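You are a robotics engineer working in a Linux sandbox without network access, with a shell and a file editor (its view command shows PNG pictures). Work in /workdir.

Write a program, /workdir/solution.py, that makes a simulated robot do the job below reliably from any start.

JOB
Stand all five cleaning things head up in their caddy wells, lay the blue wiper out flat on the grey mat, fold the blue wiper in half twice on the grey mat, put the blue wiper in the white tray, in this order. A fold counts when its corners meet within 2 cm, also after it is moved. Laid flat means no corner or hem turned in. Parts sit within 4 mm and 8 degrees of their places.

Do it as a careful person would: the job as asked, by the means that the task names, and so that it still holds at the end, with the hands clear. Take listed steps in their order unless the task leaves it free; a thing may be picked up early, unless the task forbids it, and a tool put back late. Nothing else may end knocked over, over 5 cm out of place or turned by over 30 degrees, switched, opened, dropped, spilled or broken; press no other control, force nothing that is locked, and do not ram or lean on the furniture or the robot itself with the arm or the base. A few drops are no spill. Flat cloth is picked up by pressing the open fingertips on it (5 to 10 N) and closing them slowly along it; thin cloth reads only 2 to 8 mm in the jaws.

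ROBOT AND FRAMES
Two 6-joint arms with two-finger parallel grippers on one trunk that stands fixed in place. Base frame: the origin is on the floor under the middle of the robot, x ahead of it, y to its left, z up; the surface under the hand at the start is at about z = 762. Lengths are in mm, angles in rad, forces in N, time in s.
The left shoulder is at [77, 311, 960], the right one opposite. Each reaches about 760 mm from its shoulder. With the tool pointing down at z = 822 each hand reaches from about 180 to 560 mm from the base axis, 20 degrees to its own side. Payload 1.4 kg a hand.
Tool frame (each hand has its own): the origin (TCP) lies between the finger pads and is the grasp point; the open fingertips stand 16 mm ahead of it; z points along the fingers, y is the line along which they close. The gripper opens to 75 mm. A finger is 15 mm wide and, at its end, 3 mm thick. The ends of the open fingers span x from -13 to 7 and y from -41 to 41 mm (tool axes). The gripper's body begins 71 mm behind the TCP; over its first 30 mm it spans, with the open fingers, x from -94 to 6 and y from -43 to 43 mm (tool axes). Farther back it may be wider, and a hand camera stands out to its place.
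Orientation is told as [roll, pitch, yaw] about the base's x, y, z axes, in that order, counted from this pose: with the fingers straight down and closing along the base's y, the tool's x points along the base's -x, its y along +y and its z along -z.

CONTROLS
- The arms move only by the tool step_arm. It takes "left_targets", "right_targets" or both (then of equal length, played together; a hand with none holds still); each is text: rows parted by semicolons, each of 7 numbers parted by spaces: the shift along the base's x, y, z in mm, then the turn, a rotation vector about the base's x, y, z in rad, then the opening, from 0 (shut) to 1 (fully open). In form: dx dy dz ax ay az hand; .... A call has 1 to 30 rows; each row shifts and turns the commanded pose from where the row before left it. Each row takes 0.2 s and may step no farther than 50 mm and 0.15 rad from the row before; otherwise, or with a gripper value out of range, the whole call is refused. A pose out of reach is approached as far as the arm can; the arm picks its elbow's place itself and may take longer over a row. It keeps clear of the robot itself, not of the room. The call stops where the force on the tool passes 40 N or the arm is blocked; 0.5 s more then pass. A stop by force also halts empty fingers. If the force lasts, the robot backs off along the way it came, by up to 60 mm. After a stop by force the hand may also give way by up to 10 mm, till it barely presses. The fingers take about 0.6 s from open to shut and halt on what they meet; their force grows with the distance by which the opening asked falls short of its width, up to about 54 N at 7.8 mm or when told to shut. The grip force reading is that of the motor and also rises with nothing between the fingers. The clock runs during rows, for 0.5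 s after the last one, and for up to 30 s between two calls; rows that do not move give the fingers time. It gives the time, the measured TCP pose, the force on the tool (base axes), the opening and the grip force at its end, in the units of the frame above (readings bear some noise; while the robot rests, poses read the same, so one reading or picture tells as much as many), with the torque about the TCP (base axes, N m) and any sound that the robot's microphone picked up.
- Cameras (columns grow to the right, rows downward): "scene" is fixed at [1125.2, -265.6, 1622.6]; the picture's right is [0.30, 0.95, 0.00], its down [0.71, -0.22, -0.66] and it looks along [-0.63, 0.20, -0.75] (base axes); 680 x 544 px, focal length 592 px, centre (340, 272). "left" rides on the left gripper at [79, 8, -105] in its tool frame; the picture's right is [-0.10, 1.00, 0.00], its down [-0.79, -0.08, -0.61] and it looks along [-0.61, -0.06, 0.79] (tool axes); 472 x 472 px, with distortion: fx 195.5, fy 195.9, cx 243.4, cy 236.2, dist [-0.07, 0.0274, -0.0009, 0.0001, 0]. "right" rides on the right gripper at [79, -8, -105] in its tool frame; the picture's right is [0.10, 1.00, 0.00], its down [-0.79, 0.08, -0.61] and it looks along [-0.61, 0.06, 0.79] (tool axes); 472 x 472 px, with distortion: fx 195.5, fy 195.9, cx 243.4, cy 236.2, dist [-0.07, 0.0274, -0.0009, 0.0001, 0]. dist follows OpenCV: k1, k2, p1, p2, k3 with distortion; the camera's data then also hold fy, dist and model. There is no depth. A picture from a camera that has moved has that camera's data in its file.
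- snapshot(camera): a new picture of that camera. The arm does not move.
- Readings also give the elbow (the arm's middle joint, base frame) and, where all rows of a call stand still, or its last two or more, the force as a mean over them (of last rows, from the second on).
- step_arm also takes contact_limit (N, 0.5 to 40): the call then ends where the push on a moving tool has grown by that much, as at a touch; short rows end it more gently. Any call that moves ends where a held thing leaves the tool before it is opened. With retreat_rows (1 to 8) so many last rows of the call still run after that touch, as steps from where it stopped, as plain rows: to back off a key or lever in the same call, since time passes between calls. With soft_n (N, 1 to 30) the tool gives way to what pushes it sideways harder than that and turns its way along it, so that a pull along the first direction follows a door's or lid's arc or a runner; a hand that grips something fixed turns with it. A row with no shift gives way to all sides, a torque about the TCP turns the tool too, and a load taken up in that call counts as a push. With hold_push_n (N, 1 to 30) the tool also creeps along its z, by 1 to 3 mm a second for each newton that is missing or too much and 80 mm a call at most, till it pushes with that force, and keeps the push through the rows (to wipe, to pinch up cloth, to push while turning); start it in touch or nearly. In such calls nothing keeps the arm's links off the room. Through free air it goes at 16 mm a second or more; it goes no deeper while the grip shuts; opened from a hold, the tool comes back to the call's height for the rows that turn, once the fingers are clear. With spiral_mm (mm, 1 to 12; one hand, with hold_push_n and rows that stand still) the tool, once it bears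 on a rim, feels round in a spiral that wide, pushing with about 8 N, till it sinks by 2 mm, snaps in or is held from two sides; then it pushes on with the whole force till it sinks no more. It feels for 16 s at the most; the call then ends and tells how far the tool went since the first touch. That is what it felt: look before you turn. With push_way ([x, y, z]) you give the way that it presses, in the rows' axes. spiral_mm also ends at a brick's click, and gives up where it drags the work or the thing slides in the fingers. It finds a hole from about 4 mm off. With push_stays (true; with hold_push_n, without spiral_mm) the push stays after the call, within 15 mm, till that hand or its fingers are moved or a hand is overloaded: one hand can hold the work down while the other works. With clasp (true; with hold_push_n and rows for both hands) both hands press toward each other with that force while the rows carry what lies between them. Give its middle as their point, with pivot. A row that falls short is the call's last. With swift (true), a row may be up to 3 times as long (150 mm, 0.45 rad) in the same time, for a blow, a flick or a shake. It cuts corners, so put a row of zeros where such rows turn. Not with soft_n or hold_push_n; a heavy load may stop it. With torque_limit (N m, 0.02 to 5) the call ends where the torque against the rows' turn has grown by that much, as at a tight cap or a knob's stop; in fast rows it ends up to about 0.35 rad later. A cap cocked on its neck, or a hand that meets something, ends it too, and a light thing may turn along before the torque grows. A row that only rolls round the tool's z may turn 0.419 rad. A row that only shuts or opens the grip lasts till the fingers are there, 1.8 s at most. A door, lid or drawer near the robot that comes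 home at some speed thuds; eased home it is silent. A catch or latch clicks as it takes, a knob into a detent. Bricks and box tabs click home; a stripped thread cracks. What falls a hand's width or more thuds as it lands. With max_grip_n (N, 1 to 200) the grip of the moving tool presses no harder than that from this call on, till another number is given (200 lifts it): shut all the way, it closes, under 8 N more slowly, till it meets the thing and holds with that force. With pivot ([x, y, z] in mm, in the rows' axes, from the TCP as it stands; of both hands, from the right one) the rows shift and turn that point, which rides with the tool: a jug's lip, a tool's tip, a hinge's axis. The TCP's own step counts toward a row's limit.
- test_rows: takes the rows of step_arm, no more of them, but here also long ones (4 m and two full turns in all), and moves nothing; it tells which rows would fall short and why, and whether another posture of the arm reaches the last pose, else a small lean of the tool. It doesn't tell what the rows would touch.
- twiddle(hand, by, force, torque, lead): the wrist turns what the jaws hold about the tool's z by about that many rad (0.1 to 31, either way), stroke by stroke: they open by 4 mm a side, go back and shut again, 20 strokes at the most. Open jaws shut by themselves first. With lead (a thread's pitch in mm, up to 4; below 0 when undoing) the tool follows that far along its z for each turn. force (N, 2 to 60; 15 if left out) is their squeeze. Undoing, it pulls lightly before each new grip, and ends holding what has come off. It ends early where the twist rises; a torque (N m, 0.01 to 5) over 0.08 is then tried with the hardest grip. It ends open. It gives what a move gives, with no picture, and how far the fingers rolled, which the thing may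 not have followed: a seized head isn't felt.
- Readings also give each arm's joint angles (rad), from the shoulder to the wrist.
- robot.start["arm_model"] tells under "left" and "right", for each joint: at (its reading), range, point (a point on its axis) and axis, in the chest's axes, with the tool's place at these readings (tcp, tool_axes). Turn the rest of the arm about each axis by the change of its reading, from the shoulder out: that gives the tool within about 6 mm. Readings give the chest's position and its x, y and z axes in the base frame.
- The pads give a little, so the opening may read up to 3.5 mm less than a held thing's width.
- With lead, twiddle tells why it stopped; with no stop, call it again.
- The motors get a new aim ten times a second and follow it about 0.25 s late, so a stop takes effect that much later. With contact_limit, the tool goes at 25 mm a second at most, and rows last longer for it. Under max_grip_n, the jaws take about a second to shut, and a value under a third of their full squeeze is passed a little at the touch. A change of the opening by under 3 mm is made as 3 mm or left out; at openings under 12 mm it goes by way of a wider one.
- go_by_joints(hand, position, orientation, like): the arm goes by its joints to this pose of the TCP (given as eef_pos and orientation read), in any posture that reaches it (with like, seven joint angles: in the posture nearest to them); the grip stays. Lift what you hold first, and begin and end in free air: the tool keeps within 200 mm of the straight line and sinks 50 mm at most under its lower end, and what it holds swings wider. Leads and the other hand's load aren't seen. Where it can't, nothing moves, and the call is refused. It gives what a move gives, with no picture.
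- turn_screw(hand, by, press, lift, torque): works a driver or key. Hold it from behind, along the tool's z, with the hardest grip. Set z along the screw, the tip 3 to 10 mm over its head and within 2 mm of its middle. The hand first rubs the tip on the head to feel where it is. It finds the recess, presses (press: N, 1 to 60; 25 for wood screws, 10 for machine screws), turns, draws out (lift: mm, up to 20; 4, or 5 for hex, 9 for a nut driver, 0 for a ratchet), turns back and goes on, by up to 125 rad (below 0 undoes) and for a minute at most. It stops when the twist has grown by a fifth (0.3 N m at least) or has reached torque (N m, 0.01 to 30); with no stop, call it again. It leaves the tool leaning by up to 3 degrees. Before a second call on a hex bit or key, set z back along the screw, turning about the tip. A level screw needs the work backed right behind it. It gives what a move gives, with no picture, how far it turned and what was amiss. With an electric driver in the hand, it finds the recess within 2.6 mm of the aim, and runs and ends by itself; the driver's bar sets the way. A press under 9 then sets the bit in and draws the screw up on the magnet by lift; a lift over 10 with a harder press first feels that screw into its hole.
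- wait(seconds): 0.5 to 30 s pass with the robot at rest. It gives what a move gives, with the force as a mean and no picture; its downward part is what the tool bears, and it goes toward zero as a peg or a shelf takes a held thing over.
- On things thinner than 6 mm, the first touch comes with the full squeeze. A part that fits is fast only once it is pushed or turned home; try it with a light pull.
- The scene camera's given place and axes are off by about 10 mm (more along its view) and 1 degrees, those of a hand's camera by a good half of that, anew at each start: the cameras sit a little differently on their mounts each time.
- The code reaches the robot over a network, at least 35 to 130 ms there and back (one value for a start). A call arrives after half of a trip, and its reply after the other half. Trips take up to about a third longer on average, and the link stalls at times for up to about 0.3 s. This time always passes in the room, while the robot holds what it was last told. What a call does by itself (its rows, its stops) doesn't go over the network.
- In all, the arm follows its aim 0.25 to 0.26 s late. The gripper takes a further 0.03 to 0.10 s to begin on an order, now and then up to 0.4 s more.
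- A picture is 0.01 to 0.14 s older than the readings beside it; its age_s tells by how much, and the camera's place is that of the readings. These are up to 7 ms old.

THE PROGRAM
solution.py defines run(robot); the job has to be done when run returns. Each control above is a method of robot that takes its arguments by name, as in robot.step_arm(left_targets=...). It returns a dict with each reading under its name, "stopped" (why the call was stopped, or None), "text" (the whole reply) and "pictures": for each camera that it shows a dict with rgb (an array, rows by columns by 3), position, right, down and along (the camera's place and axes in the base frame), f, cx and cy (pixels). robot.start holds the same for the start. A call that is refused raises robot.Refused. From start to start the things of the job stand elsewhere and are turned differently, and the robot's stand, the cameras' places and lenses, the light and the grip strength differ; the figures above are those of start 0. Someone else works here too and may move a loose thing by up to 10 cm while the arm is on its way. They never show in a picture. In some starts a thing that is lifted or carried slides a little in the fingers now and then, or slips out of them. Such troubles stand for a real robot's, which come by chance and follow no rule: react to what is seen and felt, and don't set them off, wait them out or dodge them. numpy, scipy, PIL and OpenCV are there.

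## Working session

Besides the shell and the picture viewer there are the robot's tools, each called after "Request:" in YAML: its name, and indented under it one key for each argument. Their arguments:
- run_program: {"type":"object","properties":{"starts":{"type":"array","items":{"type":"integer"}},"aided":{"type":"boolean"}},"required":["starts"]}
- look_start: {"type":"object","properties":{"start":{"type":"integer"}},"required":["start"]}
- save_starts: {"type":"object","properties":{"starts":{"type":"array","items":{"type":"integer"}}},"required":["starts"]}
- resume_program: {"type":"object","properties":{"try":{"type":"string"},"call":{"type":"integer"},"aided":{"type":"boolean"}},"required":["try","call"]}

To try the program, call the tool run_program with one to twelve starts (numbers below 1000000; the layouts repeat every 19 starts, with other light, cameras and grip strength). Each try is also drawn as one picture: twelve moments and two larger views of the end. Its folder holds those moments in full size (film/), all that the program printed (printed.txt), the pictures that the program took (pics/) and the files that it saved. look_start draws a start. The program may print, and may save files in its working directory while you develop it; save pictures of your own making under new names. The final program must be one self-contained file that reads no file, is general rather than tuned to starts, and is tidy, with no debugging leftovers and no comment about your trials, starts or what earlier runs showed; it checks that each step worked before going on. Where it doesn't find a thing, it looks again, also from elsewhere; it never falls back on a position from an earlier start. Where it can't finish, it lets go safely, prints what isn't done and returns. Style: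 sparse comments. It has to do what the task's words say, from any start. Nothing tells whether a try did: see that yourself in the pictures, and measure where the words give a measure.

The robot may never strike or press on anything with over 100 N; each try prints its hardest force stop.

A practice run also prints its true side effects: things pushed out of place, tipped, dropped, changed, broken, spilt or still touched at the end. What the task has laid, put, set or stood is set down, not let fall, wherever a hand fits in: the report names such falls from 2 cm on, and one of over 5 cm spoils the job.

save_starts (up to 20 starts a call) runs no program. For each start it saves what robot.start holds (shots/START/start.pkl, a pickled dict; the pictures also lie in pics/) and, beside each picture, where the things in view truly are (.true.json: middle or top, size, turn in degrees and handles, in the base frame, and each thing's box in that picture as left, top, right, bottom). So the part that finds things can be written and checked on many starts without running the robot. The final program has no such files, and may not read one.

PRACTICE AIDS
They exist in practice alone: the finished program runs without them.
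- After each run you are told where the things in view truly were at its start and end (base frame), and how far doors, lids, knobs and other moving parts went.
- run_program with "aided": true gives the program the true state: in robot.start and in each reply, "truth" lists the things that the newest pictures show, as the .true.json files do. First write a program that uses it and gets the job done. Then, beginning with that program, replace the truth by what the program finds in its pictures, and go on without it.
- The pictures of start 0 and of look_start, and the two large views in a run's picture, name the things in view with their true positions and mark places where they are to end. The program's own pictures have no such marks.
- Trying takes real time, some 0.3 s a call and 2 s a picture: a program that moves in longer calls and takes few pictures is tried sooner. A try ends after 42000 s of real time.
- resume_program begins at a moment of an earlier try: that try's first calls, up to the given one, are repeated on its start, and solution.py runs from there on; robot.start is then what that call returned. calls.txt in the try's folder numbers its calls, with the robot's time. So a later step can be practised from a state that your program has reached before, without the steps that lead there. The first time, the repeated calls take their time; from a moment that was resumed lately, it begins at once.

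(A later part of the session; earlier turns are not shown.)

```bash
cd /workdir; cat src/rig.py src/arm.py src/space.py
```

```text
class Trouble(Exception):
    """Something that the current step can't cope with."""


def between(A, B, count):
    twist = twist_between(A, B)
    return [nudged(A, twist * (k + 1) / count) for k in range(count)]


def steps_for(A, B, speed):
    twist = twist_between(A, B)
    return max(1, int(np.ceil(max(norm(twist[:3]) / speed, norm(twist[3:]) * 335 / speed))))


def find_square(view, colour, half, z):
    """Pose of the level rectangle of this colour that stands out best from the table, with its score."""
    cell, best = 6.0, (-1.0, None)
    ticks = np.arange(-150, 151) * cell
    for yaw in np.radians(np.arange(-45, 45, 5)):
        frame = pose((450, 0, z), rot(yaw * Z))
        points = apply(frame, np.stack(np.meshgrid(ticks, ticks, [0], indexing="ij"), -1)[:, :, 0])
        own, table = (view.evidence(points, name)[0] for name in (colour, "table"))
        inner, outer = (tuple(np.round(2 * (np.array(half)[::-1] + more) / cell).astype(int) | 1) for more in (-3, 20))
        total = lambda image, size: cv2.boxFilter(image, -1, size, normalize=False, borderType=cv2.BORDER_CONSTANT)
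        ring = (total(table - own, outer) - total(table - own, inner)) / (np.prod(outer) - np.prod(inner))
        score = (total(own - table, inner) / np.prod(inner) + ring) / 2
        at = np.unravel_index(score.argmax(), score.shape)
        if score[at] > best[0]:
            best = (float(score[at]), pose(points[at], frame[:3, :3]))
    return best


class Rig:
    """The robot: motion in true poses, and pictures with true camera poses."""

    def __init__(self, robot):
        self.robot = robot
        self.arms = {side: Arm(robot.start, side) for side in SIDES}
        self.left, self.right = self.arms["left"], self.arms["right"]
        self.gains = {camera: vec(1.06, 1, 1) for camera in ("scene", *SIDES)}
        self.scene_pose = self.mat = None
        self.solids = {}
        self.reply = robot.start

    def other(self, arm):
        return self.right if arm is self.left else self.left

    def note(self, reply):
        self.reply = reply
        for arm in self.arms.values():
            arm.take(reply)

    def wait(self, seconds):
        self.note(self.robot.wait(seconds=seconds))

    def play(self, paths, openings=None, **options):
        """Plays one row for each true pose; False if the robot stopped or fell short."""
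        count = max(len(path) for path in paths.values())
        commands, grips = {}, {}
        for arm, path in paths.items():
            path = np.array(list(path) + [path[-1]] * (count - len(path)))
            joints = arm.joints_for(path)
            if (arm.chain.margin(joints) < min(-0.03, arm.chain.margin(arm.joints) - 0.03)).any():
                raise Trouble(f"a move lies beyond the {arm.side} arm's reach")
            commands[arm] = arm.chain.forward(joints)
            grips[arm] = np.broadcast_to((openings or {}).get(arm, arm.opening), count)
        rows = {arm: [] for arm in paths}
        for k in range(count):
            before = {arm: commands[arm][k - 1] if k else arm.command for arm in paths}
            parts = max(steps_for(before[arm], commands[arm][k], 147 if options.get("swift") else 49) for arm in paths)
            for arm in paths:
                twist = twist_between(before[arm], commands[arm][k]) / parts
                twist[np.abs(twist) < vec(*[0.02] * 3, *[1e-4] * 3)] = 0
                rows[arm] += [np.r_[twist, grips[arm][k]]] * parts
        for first in range(0, len(rows[arm]), 30):
            batch = {arm: rows[arm][first:first + 30] for arm in paths}
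            text = {arm.side + "_targets": ";".join(" ".join(f"{v:.5f}" for v in row) for row in batch[arm]) for arm in paths}
            self.note(self.robot.step_arm(**text, **options))
            stopped = self.reply["stopped"] or any("out of reach" in key for key in self.reply)
            for arm in paths:
                arm.opening = batch[arm][-1][6]
                for row in batch[arm]:
                    arm.command = nudged(arm.command, row[:6])
                if stopped or "hold_push_n" in options or "soft_n" in options:
                    arm.command = arm.reading
                if stopped and np.ptp(grips[arm]):
                    arm.opening = min(1.0, arm.gap / 75)
            if stopped:
                log("stopped", self.reply["stopped"], [self.reply[key] for key in self.reply if "out of reach" in key])  #DBG
                return False
        return True

    def plan(self, goals, speed=40, starts=None):
        """Straight moves, together, through one pose or a list of poses for each arm."""
        stops = {arm: [starts[arm] if starts else arm.aim, *np.reshape(goal, (-1, 4, 4))] for arm, goal in goals.items()}
        paths = {arm: [] for arm in goals}
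        for k in range(1, len(next(iter(stops.values())))):
            count = max(steps_for(way[k - 1], way[k], speed) for way in stops.values())
            for arm, way in stops.items():
                paths[arm] += between(way[k - 1], way[k], count)
        return paths

    def move(self, goals, speed=40, openings=None, **options):
        return self.play(self.plan(goals, speed), openings, **options)

    def clearance(self, paths, gap=None, skip=()):
        """For each row, the least distance of the moving arms from the things, the trunk and each other."""
        solids = [body for name, body in self.solids.items() if name not in skip]
        balls = {arm: arm.balls(paths[arm], gap) if arm in paths else arm.balls([arm.aim]) for arm in self.arms.values()}
        return np.min([apart(*balls.values()) - 10] + [room(balls[arm], solids) for arm in paths], 0)

    def allows(self, paths, margin=6, **options):
        STATE["asked"] = (self, paths, options)  #DBG
        return all(arm.reaches(path, 0.02).all() for arm, path in paths.items()) and self.clearance(paths, **options).min() > margin

    def travel(self, arm, goal, opening=None):
        """Swings the arm to a pose, over or round what is in the way."""
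        if arm.tip[2] < TABLE + 35:
            self.play({arm: leaned(arm, between(arm.aim, shifted(arm.aim, 60 * Z), 3))})
        start, gap = arm.aim, max(arm.gap, 75 * (opening or 0))
        lowest = lambda path: np.min((lambda centres, radii: centres[..., 2] - radii)(*arm.balls(path, gap)), -1)
        floor = min(TABLE + 80, lowest([start, goal]).min() - 3)
        ends = self.clearance({arm: [start, goal]}, gap)
        if ends[1] < -4:
            raise Trouble(f"there is no room for the {arm.side} arm")
        raised = lambda T, z, aside=0: leaned(arm, shifted(T, vec(0, aside * arm.sign, max(0, z - T[2, 3]))))[0]
        ways = [[]] + [[raised(start, z, aside), raised(goal, z, aside)] for aside in (0, 70) for z in (860, 920, 980, 1040)]
        ways += [[raised(start, z), self.rest_pose(arm), raised(goal, z)] for z in (920, 1020)]
        for margin in (min(25, ends.min() - 3), min(8, ends.min() - 5)):
            for way in ways:
                stops = [start, *way, goal]
                path = np.concatenate([self.joint_path(arm, a, b) for a, b in zip(stops, stops[1:])])
                if self.allows({arm: path}, margin, gap=gap) and lowest(path).min() > floor:
                    if self.play({arm: path}, None if opening is None else {arm: opening}):
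                        return
                    raise Trouble(f"the {arm.side} arm was stopped on its way")
        raise Trouble(f"there is no free way for the {arm.side} arm")

    def settle(self, goals, within=1.2, tries=3):
        """Aims beyond the goals by what the joints' friction holds the tools back."""
        for _ in range(tries):
            misses = {arm: level(tip_of(goal) - arm.tip) for arm, goal in goals.items()}
            aims = {arm: [shifted(arm.aim, miss)] for arm, miss in misses.items() if within < norm(miss) < 15}
            if not aims:
                break
            self.play(aims)

    def joint_path(self, arm, start, goal, speed=42):
        first, last = arm.joints_for(np.array([start, goal]))
        rough = arm.tool_at(np.linspace(first, last, 7))
        count = max(steps_for(a, b, speed / 6) for a, b in zip(rough, rough[1:]))
        return arm.tool_at(np.linspace(first, last, count + 1)[1:])

    def grip(self, openings, rows=1, **options):
        still = {arm: [arm.aim] * rows for arm in openings}
        ramps = {arm: np.linspace(arm.opening, value, rows + 1)[1:] for arm, value in openings.items()}
        return self.play(still, ramps, **options)

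    def look(self, camera, picture=None):
        picture = picture or self.robot.snapshot(camera=camera)["pictures"][camera]
        view = View(picture, self.gains[camera])
        view.name = camera
        if camera in self.arms:
            arm = self.arms[camera]
            view.pose = arm.pose @ arm.true_mount()
            for way in (-1, 1):
                view.cover(apply(arm.pose, finger_corners(arm.gap, way)))
        elif self.scene_pose is not None:
            view.pose = self.scene_pose
        for arm in self.arms.values():
            if arm.side != camera and self.scene_pose is not None:
                view.cover_balls(*arm.balls(arm.pose))
        record(self, view, picture)  #DBG
        return view

    def balance(self, view):
        ticks = np.linspace(-0.9, 0.9, 25)
        points = apply(self.mat.pose, np.stack(np.meshgrid(*np.outer(MAT_HALF, ticks), [0]), -1).reshape(-1, 3))
        pixels = view.project(points)
        colours = view.sample(pixels[view.shows(pixels)])
        colours = colours[likeness(colours, "white") > 0.1]
        if len(colours) > 40:
            grey = np.median(colours, 0)
            self.gains[view.name] = self.gains[view.name] * (140 if view.name == "scene" else grey[1]) / grey

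    def find_mat(self):
        """Finds the mat, which then is the landmark for all cameras."""
        view = self.look("scene")
        score, place = find_square(view, "white", MAT_HALF, MAT_TOP)
        self.mat = Body(MAT, place, spread_of((15, 15, 0.01), (0.001, 0.001, 4)))
        self.balance(view)
        view = self.look("scene")
        view.spread = spread_of(10, 0.7)
        align([view], [self.mat], (14, 8, 4, 2, 2))
        self.mat.spread, self.scene_pose = None, view.pose
        return score > 0.3 and self.mat.share > 0.5

    def learn(self, arm):
        """Takes a picture with the hand's camera and improves the arm's model from the mat in it."""
        view = self.look(arm.side)
        self.register(arm, view)
        return view

    def register(self, arm, view):
        view.spread = arm.camera_spread(arm.joints)
        doubt = np.sqrt(np.diag(view.spread))
        reach = min(40, 3 + 2 * doubt[:3].max() + 450 * doubt[3:].max())
        told = view.pose
        if not arm.sightings:
            view.pose = shifted(told, self.mat.pose[:3, 3] - find_square(view, "white", MAT_HALF, MAT_TOP)[1][:3, 3])
        first = view.pose
        for wider in (1, 2.5):
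            view.pose, view.spread = first, view.spread * wider ** 2
            align([view], [self.mat], [r for r in (40, 28, 18, 12, 8, 5) if r <= 1.4 * reach * wider] + [3, 2, 2])
            if self.mat.share > 0.45:
                break
        view.spread = None
        log("register", arm.side, "reach %.0f found %.0f share %.2f" % (reach, self.mat.found, self.mat.share),  #DBG
            twist_between(told, view.pose) * vec(1, 1, 1, 57.3, 57.3, 57.3))  #DBG
        if self.mat.found < 50 or self.mat.share < 0.45:
            view.pose = told
            return False
        if not self.left.sightings + self.right.sightings:
            # The hand knows its place better than the scene camera knows the mat's.
            shift = (arm.reading - view.pose @ inv(arm.mount))[:3, 3] * vec(1, 1, 0)
            view.pose, self.mat.pose, self.scene_pose = (shifted(T, shift) for T in (view.pose, self.mat.pose, self.scene_pose))
        arm.add_sighting(view, arm.joints)
        arm.calibrate()
        return True

    def calibrate(self, arm):
        """Shows the mat to the hand's camera from several postures."""
        centre, side = self.mat.pose[:3, 3], arm.sign
        looks = [(-20, 20, 235, 0.0, 0.15, 0.0), (10, 110, 200, -0.9, 0.3, -0.6), (30, -40, 180, 0.7, 0.35, 0.0),
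                 (110, 90, 190, -1.5, 0.55, 0.0), (-70, 120, 170, -0.5, 0.5, -1.6), (-60, 10, 240, 0.2, 0.55, 0.2),
                 (-40, 170, 230, -1.3, 0.3, 1.0), (230, 30, 155, -0.3, 0.45, -0.3)]
        for x, y, z, yaw, lean, way in looks:
            place = centre + vec(x, y * side, z)
            place[0] = max(place[0], 350)
            for back in range(0, 300, 15):
                goal = tool_pose(place - back * unit((place - arm.chain.base) * vec(1, 1, 0)), yaw * side, lean, way * side)
                if arm.reaches(goal, 0.08):
                    self.play({arm: self.joint_path(arm, arm.aim, goal)}, {arm: 1.0})
                    self.wait(0.5)
                    view = self.look(arm.side)
                    if self.register(arm, view):
                        if len(arm.sightings) == 1:
                            self.balance(view)
                        arm.add_fingertips(view)
                    break
        if len(arm.sightings) < 3:
            raise Trouble(f"the {arm.side} hand's camera could not be calibrated on the mat")
        arm.calibrate()

    def rest_pose(self, arm):
        return tool_pose((270, 440 * arm.sign, 1010), 0.5 * arm.sign, 0.15, 0.6 * arm.sign)

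    def park(self, *arms):
        for arm in arms or sorted(self.arms.values(), key=lambda arm: arm.tip[0]):
            if norm(twist_between(arm.aim, self.rest_pose(arm))) > 5:
                self.travel(arm, self.rest_pose(arm))
FINGERTIP, TIP = vec(5.1, 39.1, 16.0), vec(2, 0, 15)
# A finger is a triangular plate. Along the tool's z: its far edge and its half thickness.
FINGER = [(13.5, -9, 2), (8, -13, 2.5), (1, -19, 3.2), (-7, -26, 4.2), (-16, -35, 5.6), (-27, -48, 7.7),
          (-40, -66, 10.2), (-58, -94, 13.5)]


def hand_balls(gap):
    """Balls (x, y, z, radius) that fill the hand, in the tool frame."""
    balls = [(x, way * (gap / 2 + r), z, r) for z, edge, r in FINGER for way in (-1, 1)
             for x in np.linspace(edge + r, 7 - r, 5)]
    balls += [(x, y, -87, 18) for x in (-82, -57, -32, -8) for y in (-28, 0, 28)]
    balls += [(-44, 0, z, 31) for z in (-110, -140, -170, -200)]
    return np.array(balls + [(5, 0, -123, 7), (25, 0, -123, 7), (45, 0, -123, 7), (81, 0, -121, 23)], float)


def finger_corners(gap, way):
    """Corners of a solid a little larger than one finger, in the tool frame."""
    sections = [(17.5, -6, 2)] + FINGER
    return np.array([(x, way * (gap / 2 + y), z) for z, edge, r in sections for x in (edge - 1, 9) for y in (-2, 2 * r + 2)])


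class Arm:
    """One arm, with a model of how its true pose departs from the readings, learned from its camera."""

    # Joint offsets, base shift and turn, camera shift and turn, sag, play.
    USUAL = np.r_[np.zeros(10), np.radians(-0.6), np.zeros(7), np.radians([0.05, 0.08, 0.4, 0.21, 0.17])]
    DOUBT = np.r_[np.radians([0.5, 0.5, 0.8, 4, 3, 4]), 18, 10, 4, np.radians([0.25, 0.6, 1.2]),
                  4, 4, 9, np.radians([0.45] * 3), np.radians([0.03, 0.06, 0.2, 0.15, 0.12])]
    STIFFNESS = vec(80, 80, 80, 10, 10, 10)

    def __init__(self, start, side):
        self.side, self.sign = side, 1 if side == "left" else -1
        self.chain = Chain(start, side)
        self.error, self.doubt = self.USUAL.copy(), np.diag(self.DOUBT ** 2)
        self.sightings, self.tips = [], []
        self.opening = 1.0
        self.take(start)
        self.command = self.reading
        self.mount = inv(self.reading) @ View(start["pictures"][side]).told
        self.calibrate()

    def take(self, reply):
        get = lambda key: np.array(reply[f"{self.side}_{key}"], float)
        self.reading = pose(get("eef_pos"), Rotation.from_euler("xyz", get("orientation")).as_matrix() @ TOOL_DOWN)
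        self.joints = self.chain.inverse(self.reading)
        self.force, self.gap, self.squeeze = get("contact_force"), float(get("finger_gap")), float(get("finger_force"))

    def slack(self, q, error):
        loads = self.chain.loads(q)
        slack = error[:6] + loads * np.r_[0, error[18:21], 0, 0]
        return slack + np.tanh(loads * 10) * np.r_[0, 0, 0, error[21:23], 0]

    def footing(self, error):
        return nudged(pose(self.chain.base), error[6:12]) @ pose(-self.chain.base)

    def tool_at(self, q, error=None):
        error = self.error if error is None else error
        return self.footing(error) @ self.chain.forward(q + self.slack(q, error))

    def true_mount(self, error=None):
        return self.mount @ nudged(np.eye(4), (self.error if error is None else error)[12:18])

    def joints_for(self, T):
        q = self.chain.inverse(inv(self.footing(self.error)) @ T)
        return q - self.slack(q - self.slack(q, self.error), self.error)

    def pushing(self, T, force):
        """The aim at which the soft joints make the tool, held up at T, push with this force."""
        q = self.joints_for(T)
        tool, points, axes = self.chain.frames(q)
        torques = (np.cross(apply(tool, TIP) - points, force) * axes).sum(1) / 1000
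        return self.tool_at(q + torques / self.STIFFNESS)

    def reaches(self, T, margin=0.04):
        return self.chain.margin(self.joints_for(np.asarray(T))) > margin

    def balls(self, T, gap=None):
        """Centres and radii of balls that fill the hand and the arm at tool poses T."""
        hand = hand_balls(self.gap if gap is None else gap)
        T = np.asarray(T)
        points = self.chain.frames(self.joints_for(T))[1]
        links = [points[..., j, :] * (1 - f) + points[..., j + 1, :] * f for j in (1, 2) for f in (0.2, 0.4, 0.6, 0.8, 1)]
        links = np.stack(links + [points[..., 4, :], points[..., 0, :]], -2) + self.error[6:9]
        centres = hand[:, :3] @ np.swapaxes(T[..., :3, :3], -1, -2) + T[..., None, :3, 3]
        return np.concatenate([centres, links], -2), np.r_[hand[:, 3], [44] * 10, 60, 50]

    @property
    def pose(self):
        return self.tool_at(self.joints)

    @property
    def aim(self):
        return self.tool_at(self.chain.inverse(self.command))

    @property
    def tip(self):
        return apply(self.pose, TIP)

    def camera_spread(self, q):
        camera = lambda error: self.tool_at(q, error) @ self.true_mount(error)
        now = camera(self.error)
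        J = np.array([twist_between(now, camera(self.error + step)) for step in np.diag(self.DOUBT) * 0.01]).T
        J /= self.DOUBT * 0.01
        return J @ self.doubt @ J.T + spread_of(0.7, 0.15)

    def add_sighting(self, view, q):
        noise = spread_of(0.4, 0.1)
        values, vectors = np.linalg.eigh(view.info @ np.linalg.inv(np.eye(6) + noise @ view.info))
        self.sightings.append((q, view.pose, (vectors * np.sqrt(np.maximum(values, 0))).T))

    def add_fingertips(self, view):
        """Measures the points of the open fingers where they stand against the mat."""
        for way in (-1, 1):
            point = FINGERTIP * vec(1, way, 1)
            u, v = np.round(view.pixels(apply(inv(self.true_mount()), point))).astype(int)
            patch = view.image[v - 24:v + 25, u - 22:u + 23].mean(2)
            dark = cv2.resize(patch, None, fx=4, fy=4, interpolation=cv2.INTER_CUBIC) < 0.68 * np.median(patch[:8])
            rows = np.flatnonzero(dark.any(1))
            if len(rows) and 8 < rows[0] < 170 and np.median(view.map("mat")[v - 24:v + 4, u - 22:u + 23]) > 0.7:
                columns = np.nonzero(dark[rows[0]:rows[0] + 8])[1]
                if np.ptp(columns) < 32:
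                    apex = (vec(columns.mean(), rows[0] - 0.5) + 0.5) / 4 - 0.5 + (u - 22, v - 24)
                    self.tips.append((point, apex, view.pixels))

    def calibrate(self):
        # In the middle of its field the grasp point is read nearly right, however the hand is tilted.
        middle = tool_pose((400, 280 * self.sign, 850))
        blank = (self.chain.inverse(middle), np.eye(4), np.zeros((6, 6)))
        q, seen, roots = (np.array(column) for column in zip(blank, *self.sightings))

        def misses(scaled):
            error = self.USUAL + scaled * self.DOUBT
            mount, tools = self.true_mount(error), self.tool_at(q, error)
            cameras = tools @ mount
            turn = Rotation.from_matrix(cameras[:, :3, :3] @ seen[:, :3, :3].transpose(0, 2, 1)).as_rotvec()
            twist = np.c_[cameras[:, :3, 3] - seen[:, :3, 3], turn]
            tips = [(pixels(apply(inv(mount), point)) - apex) / 0.6 for point, apex, pixels in self.tips]
            return np.r_[(roots @ twist[..., None]).ravel(), np.ravel(tips), (tools[0] - middle)[:3, 3] / 6, scaled]

        first = (self.error - self.USUAL) / self.DOUBT
        fit = optimize.least_squares(misses, first, loss="soft_l1", f_scale=2.5, max_nfev=15)
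        self.error = self.USUAL + fit.x * self.DOUBT
        self.doubt = np.linalg.inv(fit.jac.T @ fit.jac + 0.1 * np.eye(len(first))) * np.outer(self.DOUBT, self.DOUBT)
def apart(first, second):
    """Least distance between two arms' balls, for each of their poses."""
    (a, ra), (b, rb) = ((centres[..., radii > 3.5, :], radii[radii > 3.5]) for centres, radii in (first, second))
    squares = (a ** 2).sum(-1)[..., None] + (b ** 2).sum(-1)[..., None, :] - 2 * a @ np.swapaxes(b, -1, -2)
    return (np.sqrt(np.maximum(squares, 0)) - ra[:, None] - rb).min((-1, -2))


def room(balls, solids):
    """Least distance of the balls from the robot's trunk and these bodies, for each pose."""
    centres, radii = balls
    gaps = [(BEAM.gap(centres[..., :-12, :]) - radii[:-12]).min(-1) - 8, BEAM.gap(centres[..., -13, :]) - 48]
    for solid in solids:
        near = np.linalg.norm(centres - solid.pose[:3, 3], axis=-1) < radii + solid.shape.length + solid.shape.radius + 40
        gap = np.full(near.shape, 200.0)
        gap[near] = solid.gap(centres[near])
        gaps.append((gap - radii).min(-1))
    return np.min(gaps, 0)


def level(v):
    return np.asarray(v) * vec(1, 1, 0)


def tip_of(T):
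    return T[..., :3, :3] @ TIP + T[..., :3, 3]


def at_tip(tip, R):
    """Tool poses of orientation R that have the fingertips at this point."""
    place = tip - R[..., :3, :3] @ TIP
    T = np.zeros(place.shape[:-1] + (4, 4))
    T[..., :3, :3], T[..., :3, 3], T[..., 3, 3] = R[..., :3, :3], place, 1
    return T


def leaned(arm, path, square=False, margin=0.1):
    """The poses, leaned outward no more than the arm's reach asks; if square, only about the line of the fingertips."""
    path = np.reshape(path, (-1, 4, 4))
    tips = tip_of(path)
    axes = -path[:, :3, 1] if square else np.cross(unit(level(tips - arm.chain.base)), Z)

    def by(leans):
        turned = Rotation.from_rotvec((axes * leans[..., None]).reshape(-1, 3)).as_matrix()
        return at_tip(tips, turned.reshape(leans.shape + (3, 3)) @ path[:, :3, :3])

    leans = np.arange(0, 1.5, 0.05)
    margins = arm.chain.margin(arm.joints_for(by(np.tile(leans[:, None], len(path)))))
    least = leans[(np.minimum(margins, margin) - leans[:, None] * 1e-3).argmax(0)]
    if len(path) > 2:
        least[:-1] = ndimage.uniform_filter1d(ndimage.maximum_filter1d(least, 3), 3)[:-1]
    return by(least)
```

```bash
cd /workdir; cat src/geom.py src/cam.py src/models.py src/sheet.py; sed -n 260,268p src/cloth.py
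```

```text
import itertools
from collections import namedtuple

import cv2
import numpy as np
from scipy import ndimage, optimize
from scipy.spatial.transform import Rotation

X, Y, Z = np.eye(3)
TOOL_DOWN = np.diag([-1.0, 1.0, -1.0])
SIDES = ("left", "right")


def vec(*values):
    return np.array(values, float)


def norm(v):
    return float(np.linalg.norm(v))


def unit(v):
    v = np.asarray(v, float)
    return v / np.maximum(np.linalg.norm(v, axis=-1, keepdims=True), 1e-9)


def rot(rotvec):
    return cv2.Rodrigues(np.asarray(rotvec, float))[0]


def rotvec(R):
    return Rotation.from_matrix(R[:3, :3]).as_rotvec()


def wrap(angle, period=2 * np.pi):
    return (angle + period / 2) % period - period / 2


def heading(angle):
    return vec(np.cos(angle), np.sin(angle), 0)


def bearing(v):
    return float(np.arctan2(v[1], v[0]))


def pose(p=(0, 0, 0), R=None):
    T = np.eye(4)
    T[:3, 3] = p
    if R is not None:
        T[:3, :3] = R
    return T


def inv(T):
    return pose(-T[:3, :3].T @ T[:3, 3], T[:3, :3].T)


def apply(T, points):
    return np.asarray(points, float) @ T[:3, :3].T + T[:3, 3]


def shifted(T, shift):
    return pose(T[:3, 3] + shift, T[:3, :3])


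def nudged(T, twist):
    """T shifted by twist[:3] and turned about its own origin by twist[3:]."""
    return pose(T[:3, 3] + twist[:3], rot(twist[3:]) @ T[:3, :3])


def twist_between(A, B):
    return np.r_[B[:3, 3] - A[:3, 3], rotvec(B[:3, :3] @ A[:3, :3].T)]


def tool_pose(p, yaw=0.0, lean=0.0, way=0.0):
    """Fingers down, turned by yaw, then leaned so that they point toward the heading `way`."""
    return pose(p, rot(lean * np.cross(heading(way), Z)) @ rot(yaw * Z) @ TOOL_DOWN)
# Ranges of log(red / green), log(blue / green) and brightness, where the mat reads (140, 140, 140).
COLOURS = {
    "mat": ((-0.08, 0.10), (-0.07, 0.07), (80, 215)),
    "table": ((-1.6, -0.13), (-0.25, 0.03), (12, 170)),
    "wiper": ((-0.85, -0.15), (0.14, 0.50), (28, 255)),
    "slate": ((-0.22, 0.00), (0.10, 0.32), (50, 215)),
    "white": ((-0.13, 0.12), (-0.10, 0.08), (70, 260)),
    "tray": ((-0.06, 0.12), (-0.09, 0.06), (95, 260)),
    "frosted": ((-0.15, 0.15), (-0.10, 0.08), (45, 220)),
    "black": ((-0.10, 0.25), (-0.08, 0.22), (5, 95)),
    "green": ((-1.8, -0.35), (-0.9, -0.33), (25, 170)),
    "orange": ((0.25, 1.3), (-1.9, -0.35), (55, 260)),
    "yellow": ((-0.03, 0.20), (-2.2, -0.50), (70, 260)),
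    "blue": ((-2.6, -0.45), (0.28, 1.0), (35, 260)),
    "bristle": ((0.08, 0.28), (-0.50, -0.16), (50, 235)),
}


def likeness(rgb, colour):
    red, green, blue = (rgb[..., k] + 6.0 for k in range(3))
    value = np.maximum(np.maximum(red, green), blue) - 6.0
    soft = 0.035 + 1.2 / green
    (r0, r1), (b0, b1), (v0, v1) = COLOURS[colour]
    r, b = np.log(red / green), np.log(blue / green)
    out = (np.maximum(np.maximum(r0 - r, r - r1), 0) ** 2 + np.maximum(np.maximum(b0 - b, b - b1), 0) ** 2) / soft ** 2
    out += (np.maximum(v0 - value, 0) / (0.15 * v0)) ** 2 + (np.maximum(value - v1, 0) / (0.1 * v1)) ** 2
    return np.exp(-0.5 * out)


class View:
    """A colour-balanced picture with its lens and the camera's pose."""

    def __init__(self, picture, gain=(1.06, 1.0, 1.0)):
        self.raw = np.asarray(picture["rgb"])
        self.height, self.width = self.raw.shape[:2]
        axes = np.array([picture[k] for k in ("right", "down", "along")], float).T
        self.told = pose(picture["position"], Rotation.from_matrix(axes).as_matrix())
        self.pose, self.spread = self.told, None
        self.focal = vec(picture["f"], picture.get("fy", picture["f"]))
        self.centre = vec(picture["cx"], picture["cy"]) - 0.5
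        self.dist = np.array(picture.get("dist", [0] * 5), float)
        self.image = cv2.GaussianBlur(self.raw.astype(np.float32), (0, 0), 0.6) * np.float32(gain)
        self.covered = np.zeros((self.height, self.width), np.float32)
        self.maps = {}

    @property
    def eye(self):
        return self.pose[:3, 3]

    def distort(self, x, y):
        k1, k2, p1, p2, k3 = self.dist
        r2 = np.minimum(x * x + y * y, 5.0)
        gain = 1 + r2 * (k1 + r2 * (k2 + r2 * k3))
        return (x * gain + 2 * p1 * x * y + p2 * (r2 + 2 * x * x),
                y * gain + p1 * (r2 + 2 * y * y) + 2 * p2 * x * y)

    def pixels(self, local):
        depth = np.maximum(local[..., 2], 0.01)
        bent = self.distort(local[..., 0] / depth, local[..., 1] / depth)
        return np.stack(bent, -1) * self.focal + self.centre

    def project(self, points):
        return self.pixels(apply(inv(self.pose), points))

    def rays(self, pixels):
        seen = (np.asarray(pixels, float) - self.centre) / self.focal
        flat = seen.copy()
        for _ in range(12):
            flat += 0.8 * (seen - np.stack(self.distort(flat[..., 0], flat[..., 1]), -1))
        return unit(np.concatenate([flat, np.ones_like(flat[..., :1])], -1)) @ self.pose[:3, :3].T

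    def on_level(self, pixels, z):
        rays = self.rays(pixels)
        return self.eye + rays * (z - self.eye[2]) / np.minimum(rays[..., 2:], -1e-3)

    def sample(self, pixels, image=None):
        image = self.image if image is None else image
        shape = np.shape(pixels)[:-1]
        flat = np.clip(np.reshape(pixels, (-1, 2)), -10, 2000)
        padded = np.zeros(((len(flat) // 512 + 1) * 512, 2), np.float32)
        padded[:len(flat)] = flat
        got = cv2.remap(image, padded.reshape(-1, 512, 2), None, cv2.INTER_LINEAR, borderMode=cv2.BORDER_REPLICATE)
        return got.reshape(len(padded), -1)[:len(flat)].reshape(shape + image.shape[2:])

    def shows(self, pixels, border=3):
        inside = ((pixels[..., 0] > border) & (pixels[..., 0] < self.width - 1 - border)
                  & (pixels[..., 1] > border) & (pixels[..., 1] < self.height - 1 - border))
        return inside & (self.sample(pixels, self.covered) < 0.5)

    def map(self, colour):
        if colour not in self.maps:
            self.maps[colour] = likeness(self.image, colour).astype(np.float32)
        return self.maps[colour]

    def evidence(self, points, colour):
        """How much the picture shows this colour at these places, and which of them it shows at all."""
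        pixels = self.project(points)
        shown = self.shows(pixels)
        return self.sample(pixels, self.map(colour)) * shown, shown

    def cover(self, corners):
        """Marks what a convex solid with these corners hides."""
        local = apply(inv(self.pose), corners)
        pairs = np.triu_indices(len(local), 1)
        local = np.concatenate([local[pairs[0]] * f + local[pairs[1]] * (1 - f) for f in np.linspace(0, 1, 5)])
        local = local[local[:, 2] > 0.3 * np.linalg.norm(local, axis=1)]
        if len(local) > 2:
            hull = cv2.convexHull(np.round(self.pixels(local)).astype(np.int32))
            cv2.fillConvexPoly(self.covered, hull, 1.0)

    def cover_balls(self, centres, radii):
        for local, radius in zip(apply(inv(self.pose), centres), radii):
            if local[2] > 0.3 * norm(local):
                size = self.focal[0] * (radius + 6) * norm(local) / local[2] ** 2
                cv2.circle(self.covered, tuple(int(round(v)) for v in self.pixels(local)), int(size) + 1, 1.0, -1)
TABLE, MAT_TOP = 760.0, 761.2
MAT_HALF = vec(195.3, 200.3)
CADDY_HALF, CADDY_TOP = (106.0, 29.0), 34.2
# Each well's place along the caddy and its half size.
WELLS = {"alcohol dispenser": (-76.0, 22.5), "swab tube": (-24.0, 15.5), "flux pen": (14.0, 7.9),
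         "board brush": (48.0, (10.7, 6.7)), "gel bottle": (86.0, 11.7)}
SHAPES = {
    "alcohol dispenser": Shape([(0, 34.7, 22.2, 22.2, "white"), (34.7, 60.3, 22, 22, "green"),
                                (60.3, 64, 22.2, 22.2, "white"), (64, 72, 22.2, 15, "white"),
                                (72, 86, 14, 14, None), (86, 92, 15, 18, None)]),
    "swab tube": Shape([(0, 35, 15, 15, "frosted"), (35, 67.8, 15.2, 15.2, "orange"), (67.8, 71, 15, 15, None),
                        (71, 85, 15.5, 15.5, "orange")]),
    "flux pen": Shape([(0.5, 88.3, 7.5, 7.5, "yellow"), (88.3, 119, 7.5, 6.7, "black")]),
    "board brush": Shape([(0, 98, (10, 5), (10, 5), "black"), (98, 109.5, (10, 5), (10, 5), None),
                          (109.5, 128, (9.3, 5), (9.3, 5), "bristle")]),
    "gel bottle": Shape([(0, 32.7, 11, 11, "blue"), (32.7, 54.9, 11.3, 11.3, "white"), (54.9, 62.7, 11, 8.3, "blue"),
                         (62.7, 73.2, 6.7, 6.7, "white"), (73.2, 88, 3, 2, None)]),
}


def mat_shape():
    shape = Shape([(-2, 0, MAT_HALF, MAT_HALF, None)], step=9, beside="table")
    shape.add_rim(shape.ring(MAT_HALF, 0), "mat")
    return shape


def caddy_shape():
    shape = Shape([(0, CADDY_TOP, CADDY_HALF, CADDY_HALF, None)], step=4)
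    shape.add_rim(shape.ring(CADDY_HALF, CADDY_TOP), "slate")
    for place, half in WELLS.values():
        shape.add_rim(Shape([(0, 1, half, half, None)]).ring(half, CADDY_TOP) + place * X, "slate", hole=True)
    return shape


MAT, CADDY = mat_shape(), caddy_shape()
TRAY = Shape([(0, 25, (109, 109), (110, 110), "tray")], step=8, hollow=Shape([(-50, 80, (102, 102), (102, 102), None)]))
BEAM = Body(Shape([(0, 62, (160, 434), (160, 434), None)]), pose((0, 0, 794)))
def crossing(first, second):
    """Where two level lines, each a point and a direction, meet."""
    (p, u), (q, v) = first, second
    sine = np.cross(u, v)[2]
    return p + u * np.cross(q - p, v)[2] / (sine if abs(sine) > 1e-3 else 1e-3)


def line_through(points):
    ux, uy, x, y = cv2.fitLine(np.float32(points[:, :2]), cv2.DIST_HUBER, 2.0, 0.01, 0.01).ravel()
    return vec(x, y, MAT_TOP), vec(ux, uy, 0)


Corner = namedtuple("Corner", "index point inward angle")


class Sheet:
    """The wiper's outline as seen from above, pieced together from pictures."""

    CELL = 2.0
    GRID = np.stack(np.meshgrid(np.arange(140, 900, CELL), np.arange(-720, 520, CELL), [MAT_TOP], indexing="ij"), -1)[:, :, 0]

    def __init__(self, view, solids=(), z=MAT_TOP):
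        self.z = z
        self.blue = view.evidence(self.GRID + (z + 1.5 - MAT_TOP) * Z, "wiper")[0]
        for solid in solids:
            self.blue[solid.gap(self.GRID + 5 * Z) < 5] = 0
        self.trace()

    def refine(self, view, centre, radius=90):
        """Takes a part of the outline from a closer picture; what stands up is cut back by both pictures."""
        near = np.linalg.norm((self.GRID - centre)[..., :2], axis=-1) < radius
        blue, shown = view.evidence(self.GRID[near] + (self.z + 1.5 - MAT_TOP) * Z, "wiper")
        if shown[self.blue[near] > 0.5].any() and blue[shown & (self.blue[near] > 0.5)].mean() < 0.4:
            raise Trouble("the blue wiper isn't where it was seen")
        self.blue[near] = np.where(shown, np.minimum(blue, ndimage.maximum_filter(self.blue, 9)[near]), self.blue[near])
        self.trace()

    def trace(self):
        mask = cv2.morphologyEx(np.uint8(self.blue > 0.55), cv2.MORPH_OPEN, np.ones((2, 2), np.uint8), anchor=(0, 0))
        mask = np.roll(mask, (1, 1), (0, 1))
        contour = max(cv2.findContours(mask, cv2.RETR_EXTERNAL, cv2.CHAIN_APPROX_NONE)[0], key=cv2.contourArea, default=None)
        if contour is None or cv2.contourArea(contour) * self.CELL ** 2 < 4000:
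            raise Trouble("the blue wiper isn't in sight")
        ring = ndimage.gaussian_filter1d(self.GRID[contour[:, 0, 1], contour[:, 0, 0]], 1.0, axis=0, mode="wrap")
        twice = np.cross(ring, np.roll(ring, -1, 0))[:, 2].sum()
        ring = np.concatenate([ring, ring[:1]])[::1 if twice > 0 else -1]
        run = np.r_[0, np.cumsum(np.linalg.norm(np.diff(ring, axis=0), axis=1))]
        self.ring = np.stack([np.interp(np.arange(0, run[-1], self.CELL), run, ring[:, k]) for k in range(3)], 1)
        self.area = abs(twice) / 2 + run[-1] * self.CELL / 2
        self.box = np.c_[cv2.boxPoints(cv2.minAreaRect(np.float32(self.ring[:, :2]))), np.full(4, MAT_TOP)]
        self.middle = self.box.mean(0)
        self.corners = self.find_corners()

    def stretch(self, first, last):
        return self.ring[np.arange(first, first + (last - first) % len(self.ring) + 1) % len(self.ring)]

    def find_corners(self):
        before, after = (unit(np.roll(self.ring, k, 0) - self.ring) for k in (12, -12))
        angles = np.arctan2(np.cross(after, before)[:, 2], (after * before).sum(1)) % (2 * np.pi)
        corners = []
        for k in np.flatnonzero((angles == ndimage.minimum_filter1d(angles, 21, mode="wrap")) & (angles < 2.5)):
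            point = crossing(line_through(self.stretch(k - 14, k - 3)), line_through(self.stretch(k + 3, k + 14)))
            corners.append(Corner(k, point if norm(point - self.ring[k]) < 7 else self.ring[k], unit(before[k] + after[k]), angles[k]))
        return corners

    def corner_near(self, point):
        return min(self.corners, key=lambda corner: norm(corner.point - point) + 15 * corner.angle)

    def edge_point(self, point, out):
        """The outermost place of the outline on a line through the point."""
        aside = np.abs(np.cross(self.ring - point, out)[:, 2])
        reach = ((self.ring - point) @ out)[aside < max(6, aside.min() + 1)]
        return point + out * np.median(reach[reach > reach.max() - 8])

    def quad(self):
        """The corners at which the outline's sides would meet: near right, far right, far left, near left."""
        corners = self.box[np.argsort([bearing(corner - self.middle) for corner in self.box])]
        for reach in (40, 20):
            lines = []
            for a, b in zip(corners, np.roll(corners, -1, 0)):
                along, across = (self.ring - a) @ (b - a) / norm(b - a) ** 2, np.cross(self.ring - a, unit(b - a))[:, 2]
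                side = self.ring[(np.abs(along - 0.5) < 0.42) & (np.abs(across) < reach)]
                lines.append(line_through(side) if len(side) > 20 else (a, unit(b - a)))
            corners = np.array([crossing(lines[k - 1], lines[k]) for k in range(4)])
        return corners

    def misfit(self, length, width):
        """By how many mm the outline departs from a rectangle: in its sides' lengths, in their course, and at each corner."""
        corners = self.quad()
        ends = np.roll(corners, -1, 0)
        sides = np.linalg.norm(ends - corners, axis=1)
        size = min(np.abs(sides - np.tile(pair, 2)).max() for pair in ((length, width), (width, length)))
        gaps = np.linalg.norm(self.ring[:, None] - corners, axis=2)
        strays = np.abs([np.cross(self.ring - a, unit(b - a))[:, 2] for a, b in zip(corners, ends)]).min(0)
        return float(size), float(strays[gaps.min(1) > 30].max()), gaps.min(0)
        self.carry(rise, 25, square)
        span = self.tighten(square)
        STATE["tag"] = "hang"; self.rig.look("scene")  #DBG
        shifts = ((0, 0), (15, 0), (-15, 0), (0, -15), (30, 0), (-30, 0), (-15, -25), (15, -25), (0, -50))
        steps = lambda drag: ((SIDE + drag, SIDE + 2), (SIDE + drag - 70, SIDE - 26), (drag - 10, 45), (drag - 45, 20), (0, 6))
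        lays = self.first_allowed((poses([self.place(dx, dy) + vec(*aside, 0) + vec(way * (SIDE / 2 - 10 - back), 0, z) for back, z in steps(drag)], span)
                                   for drag in (100, 80, 60) for dx, dy in shifts), square, 5)
        self.carry(lays, 20, square)
        STATE["tag"] = "down"; self.rig.look("scene")  #DBG
```

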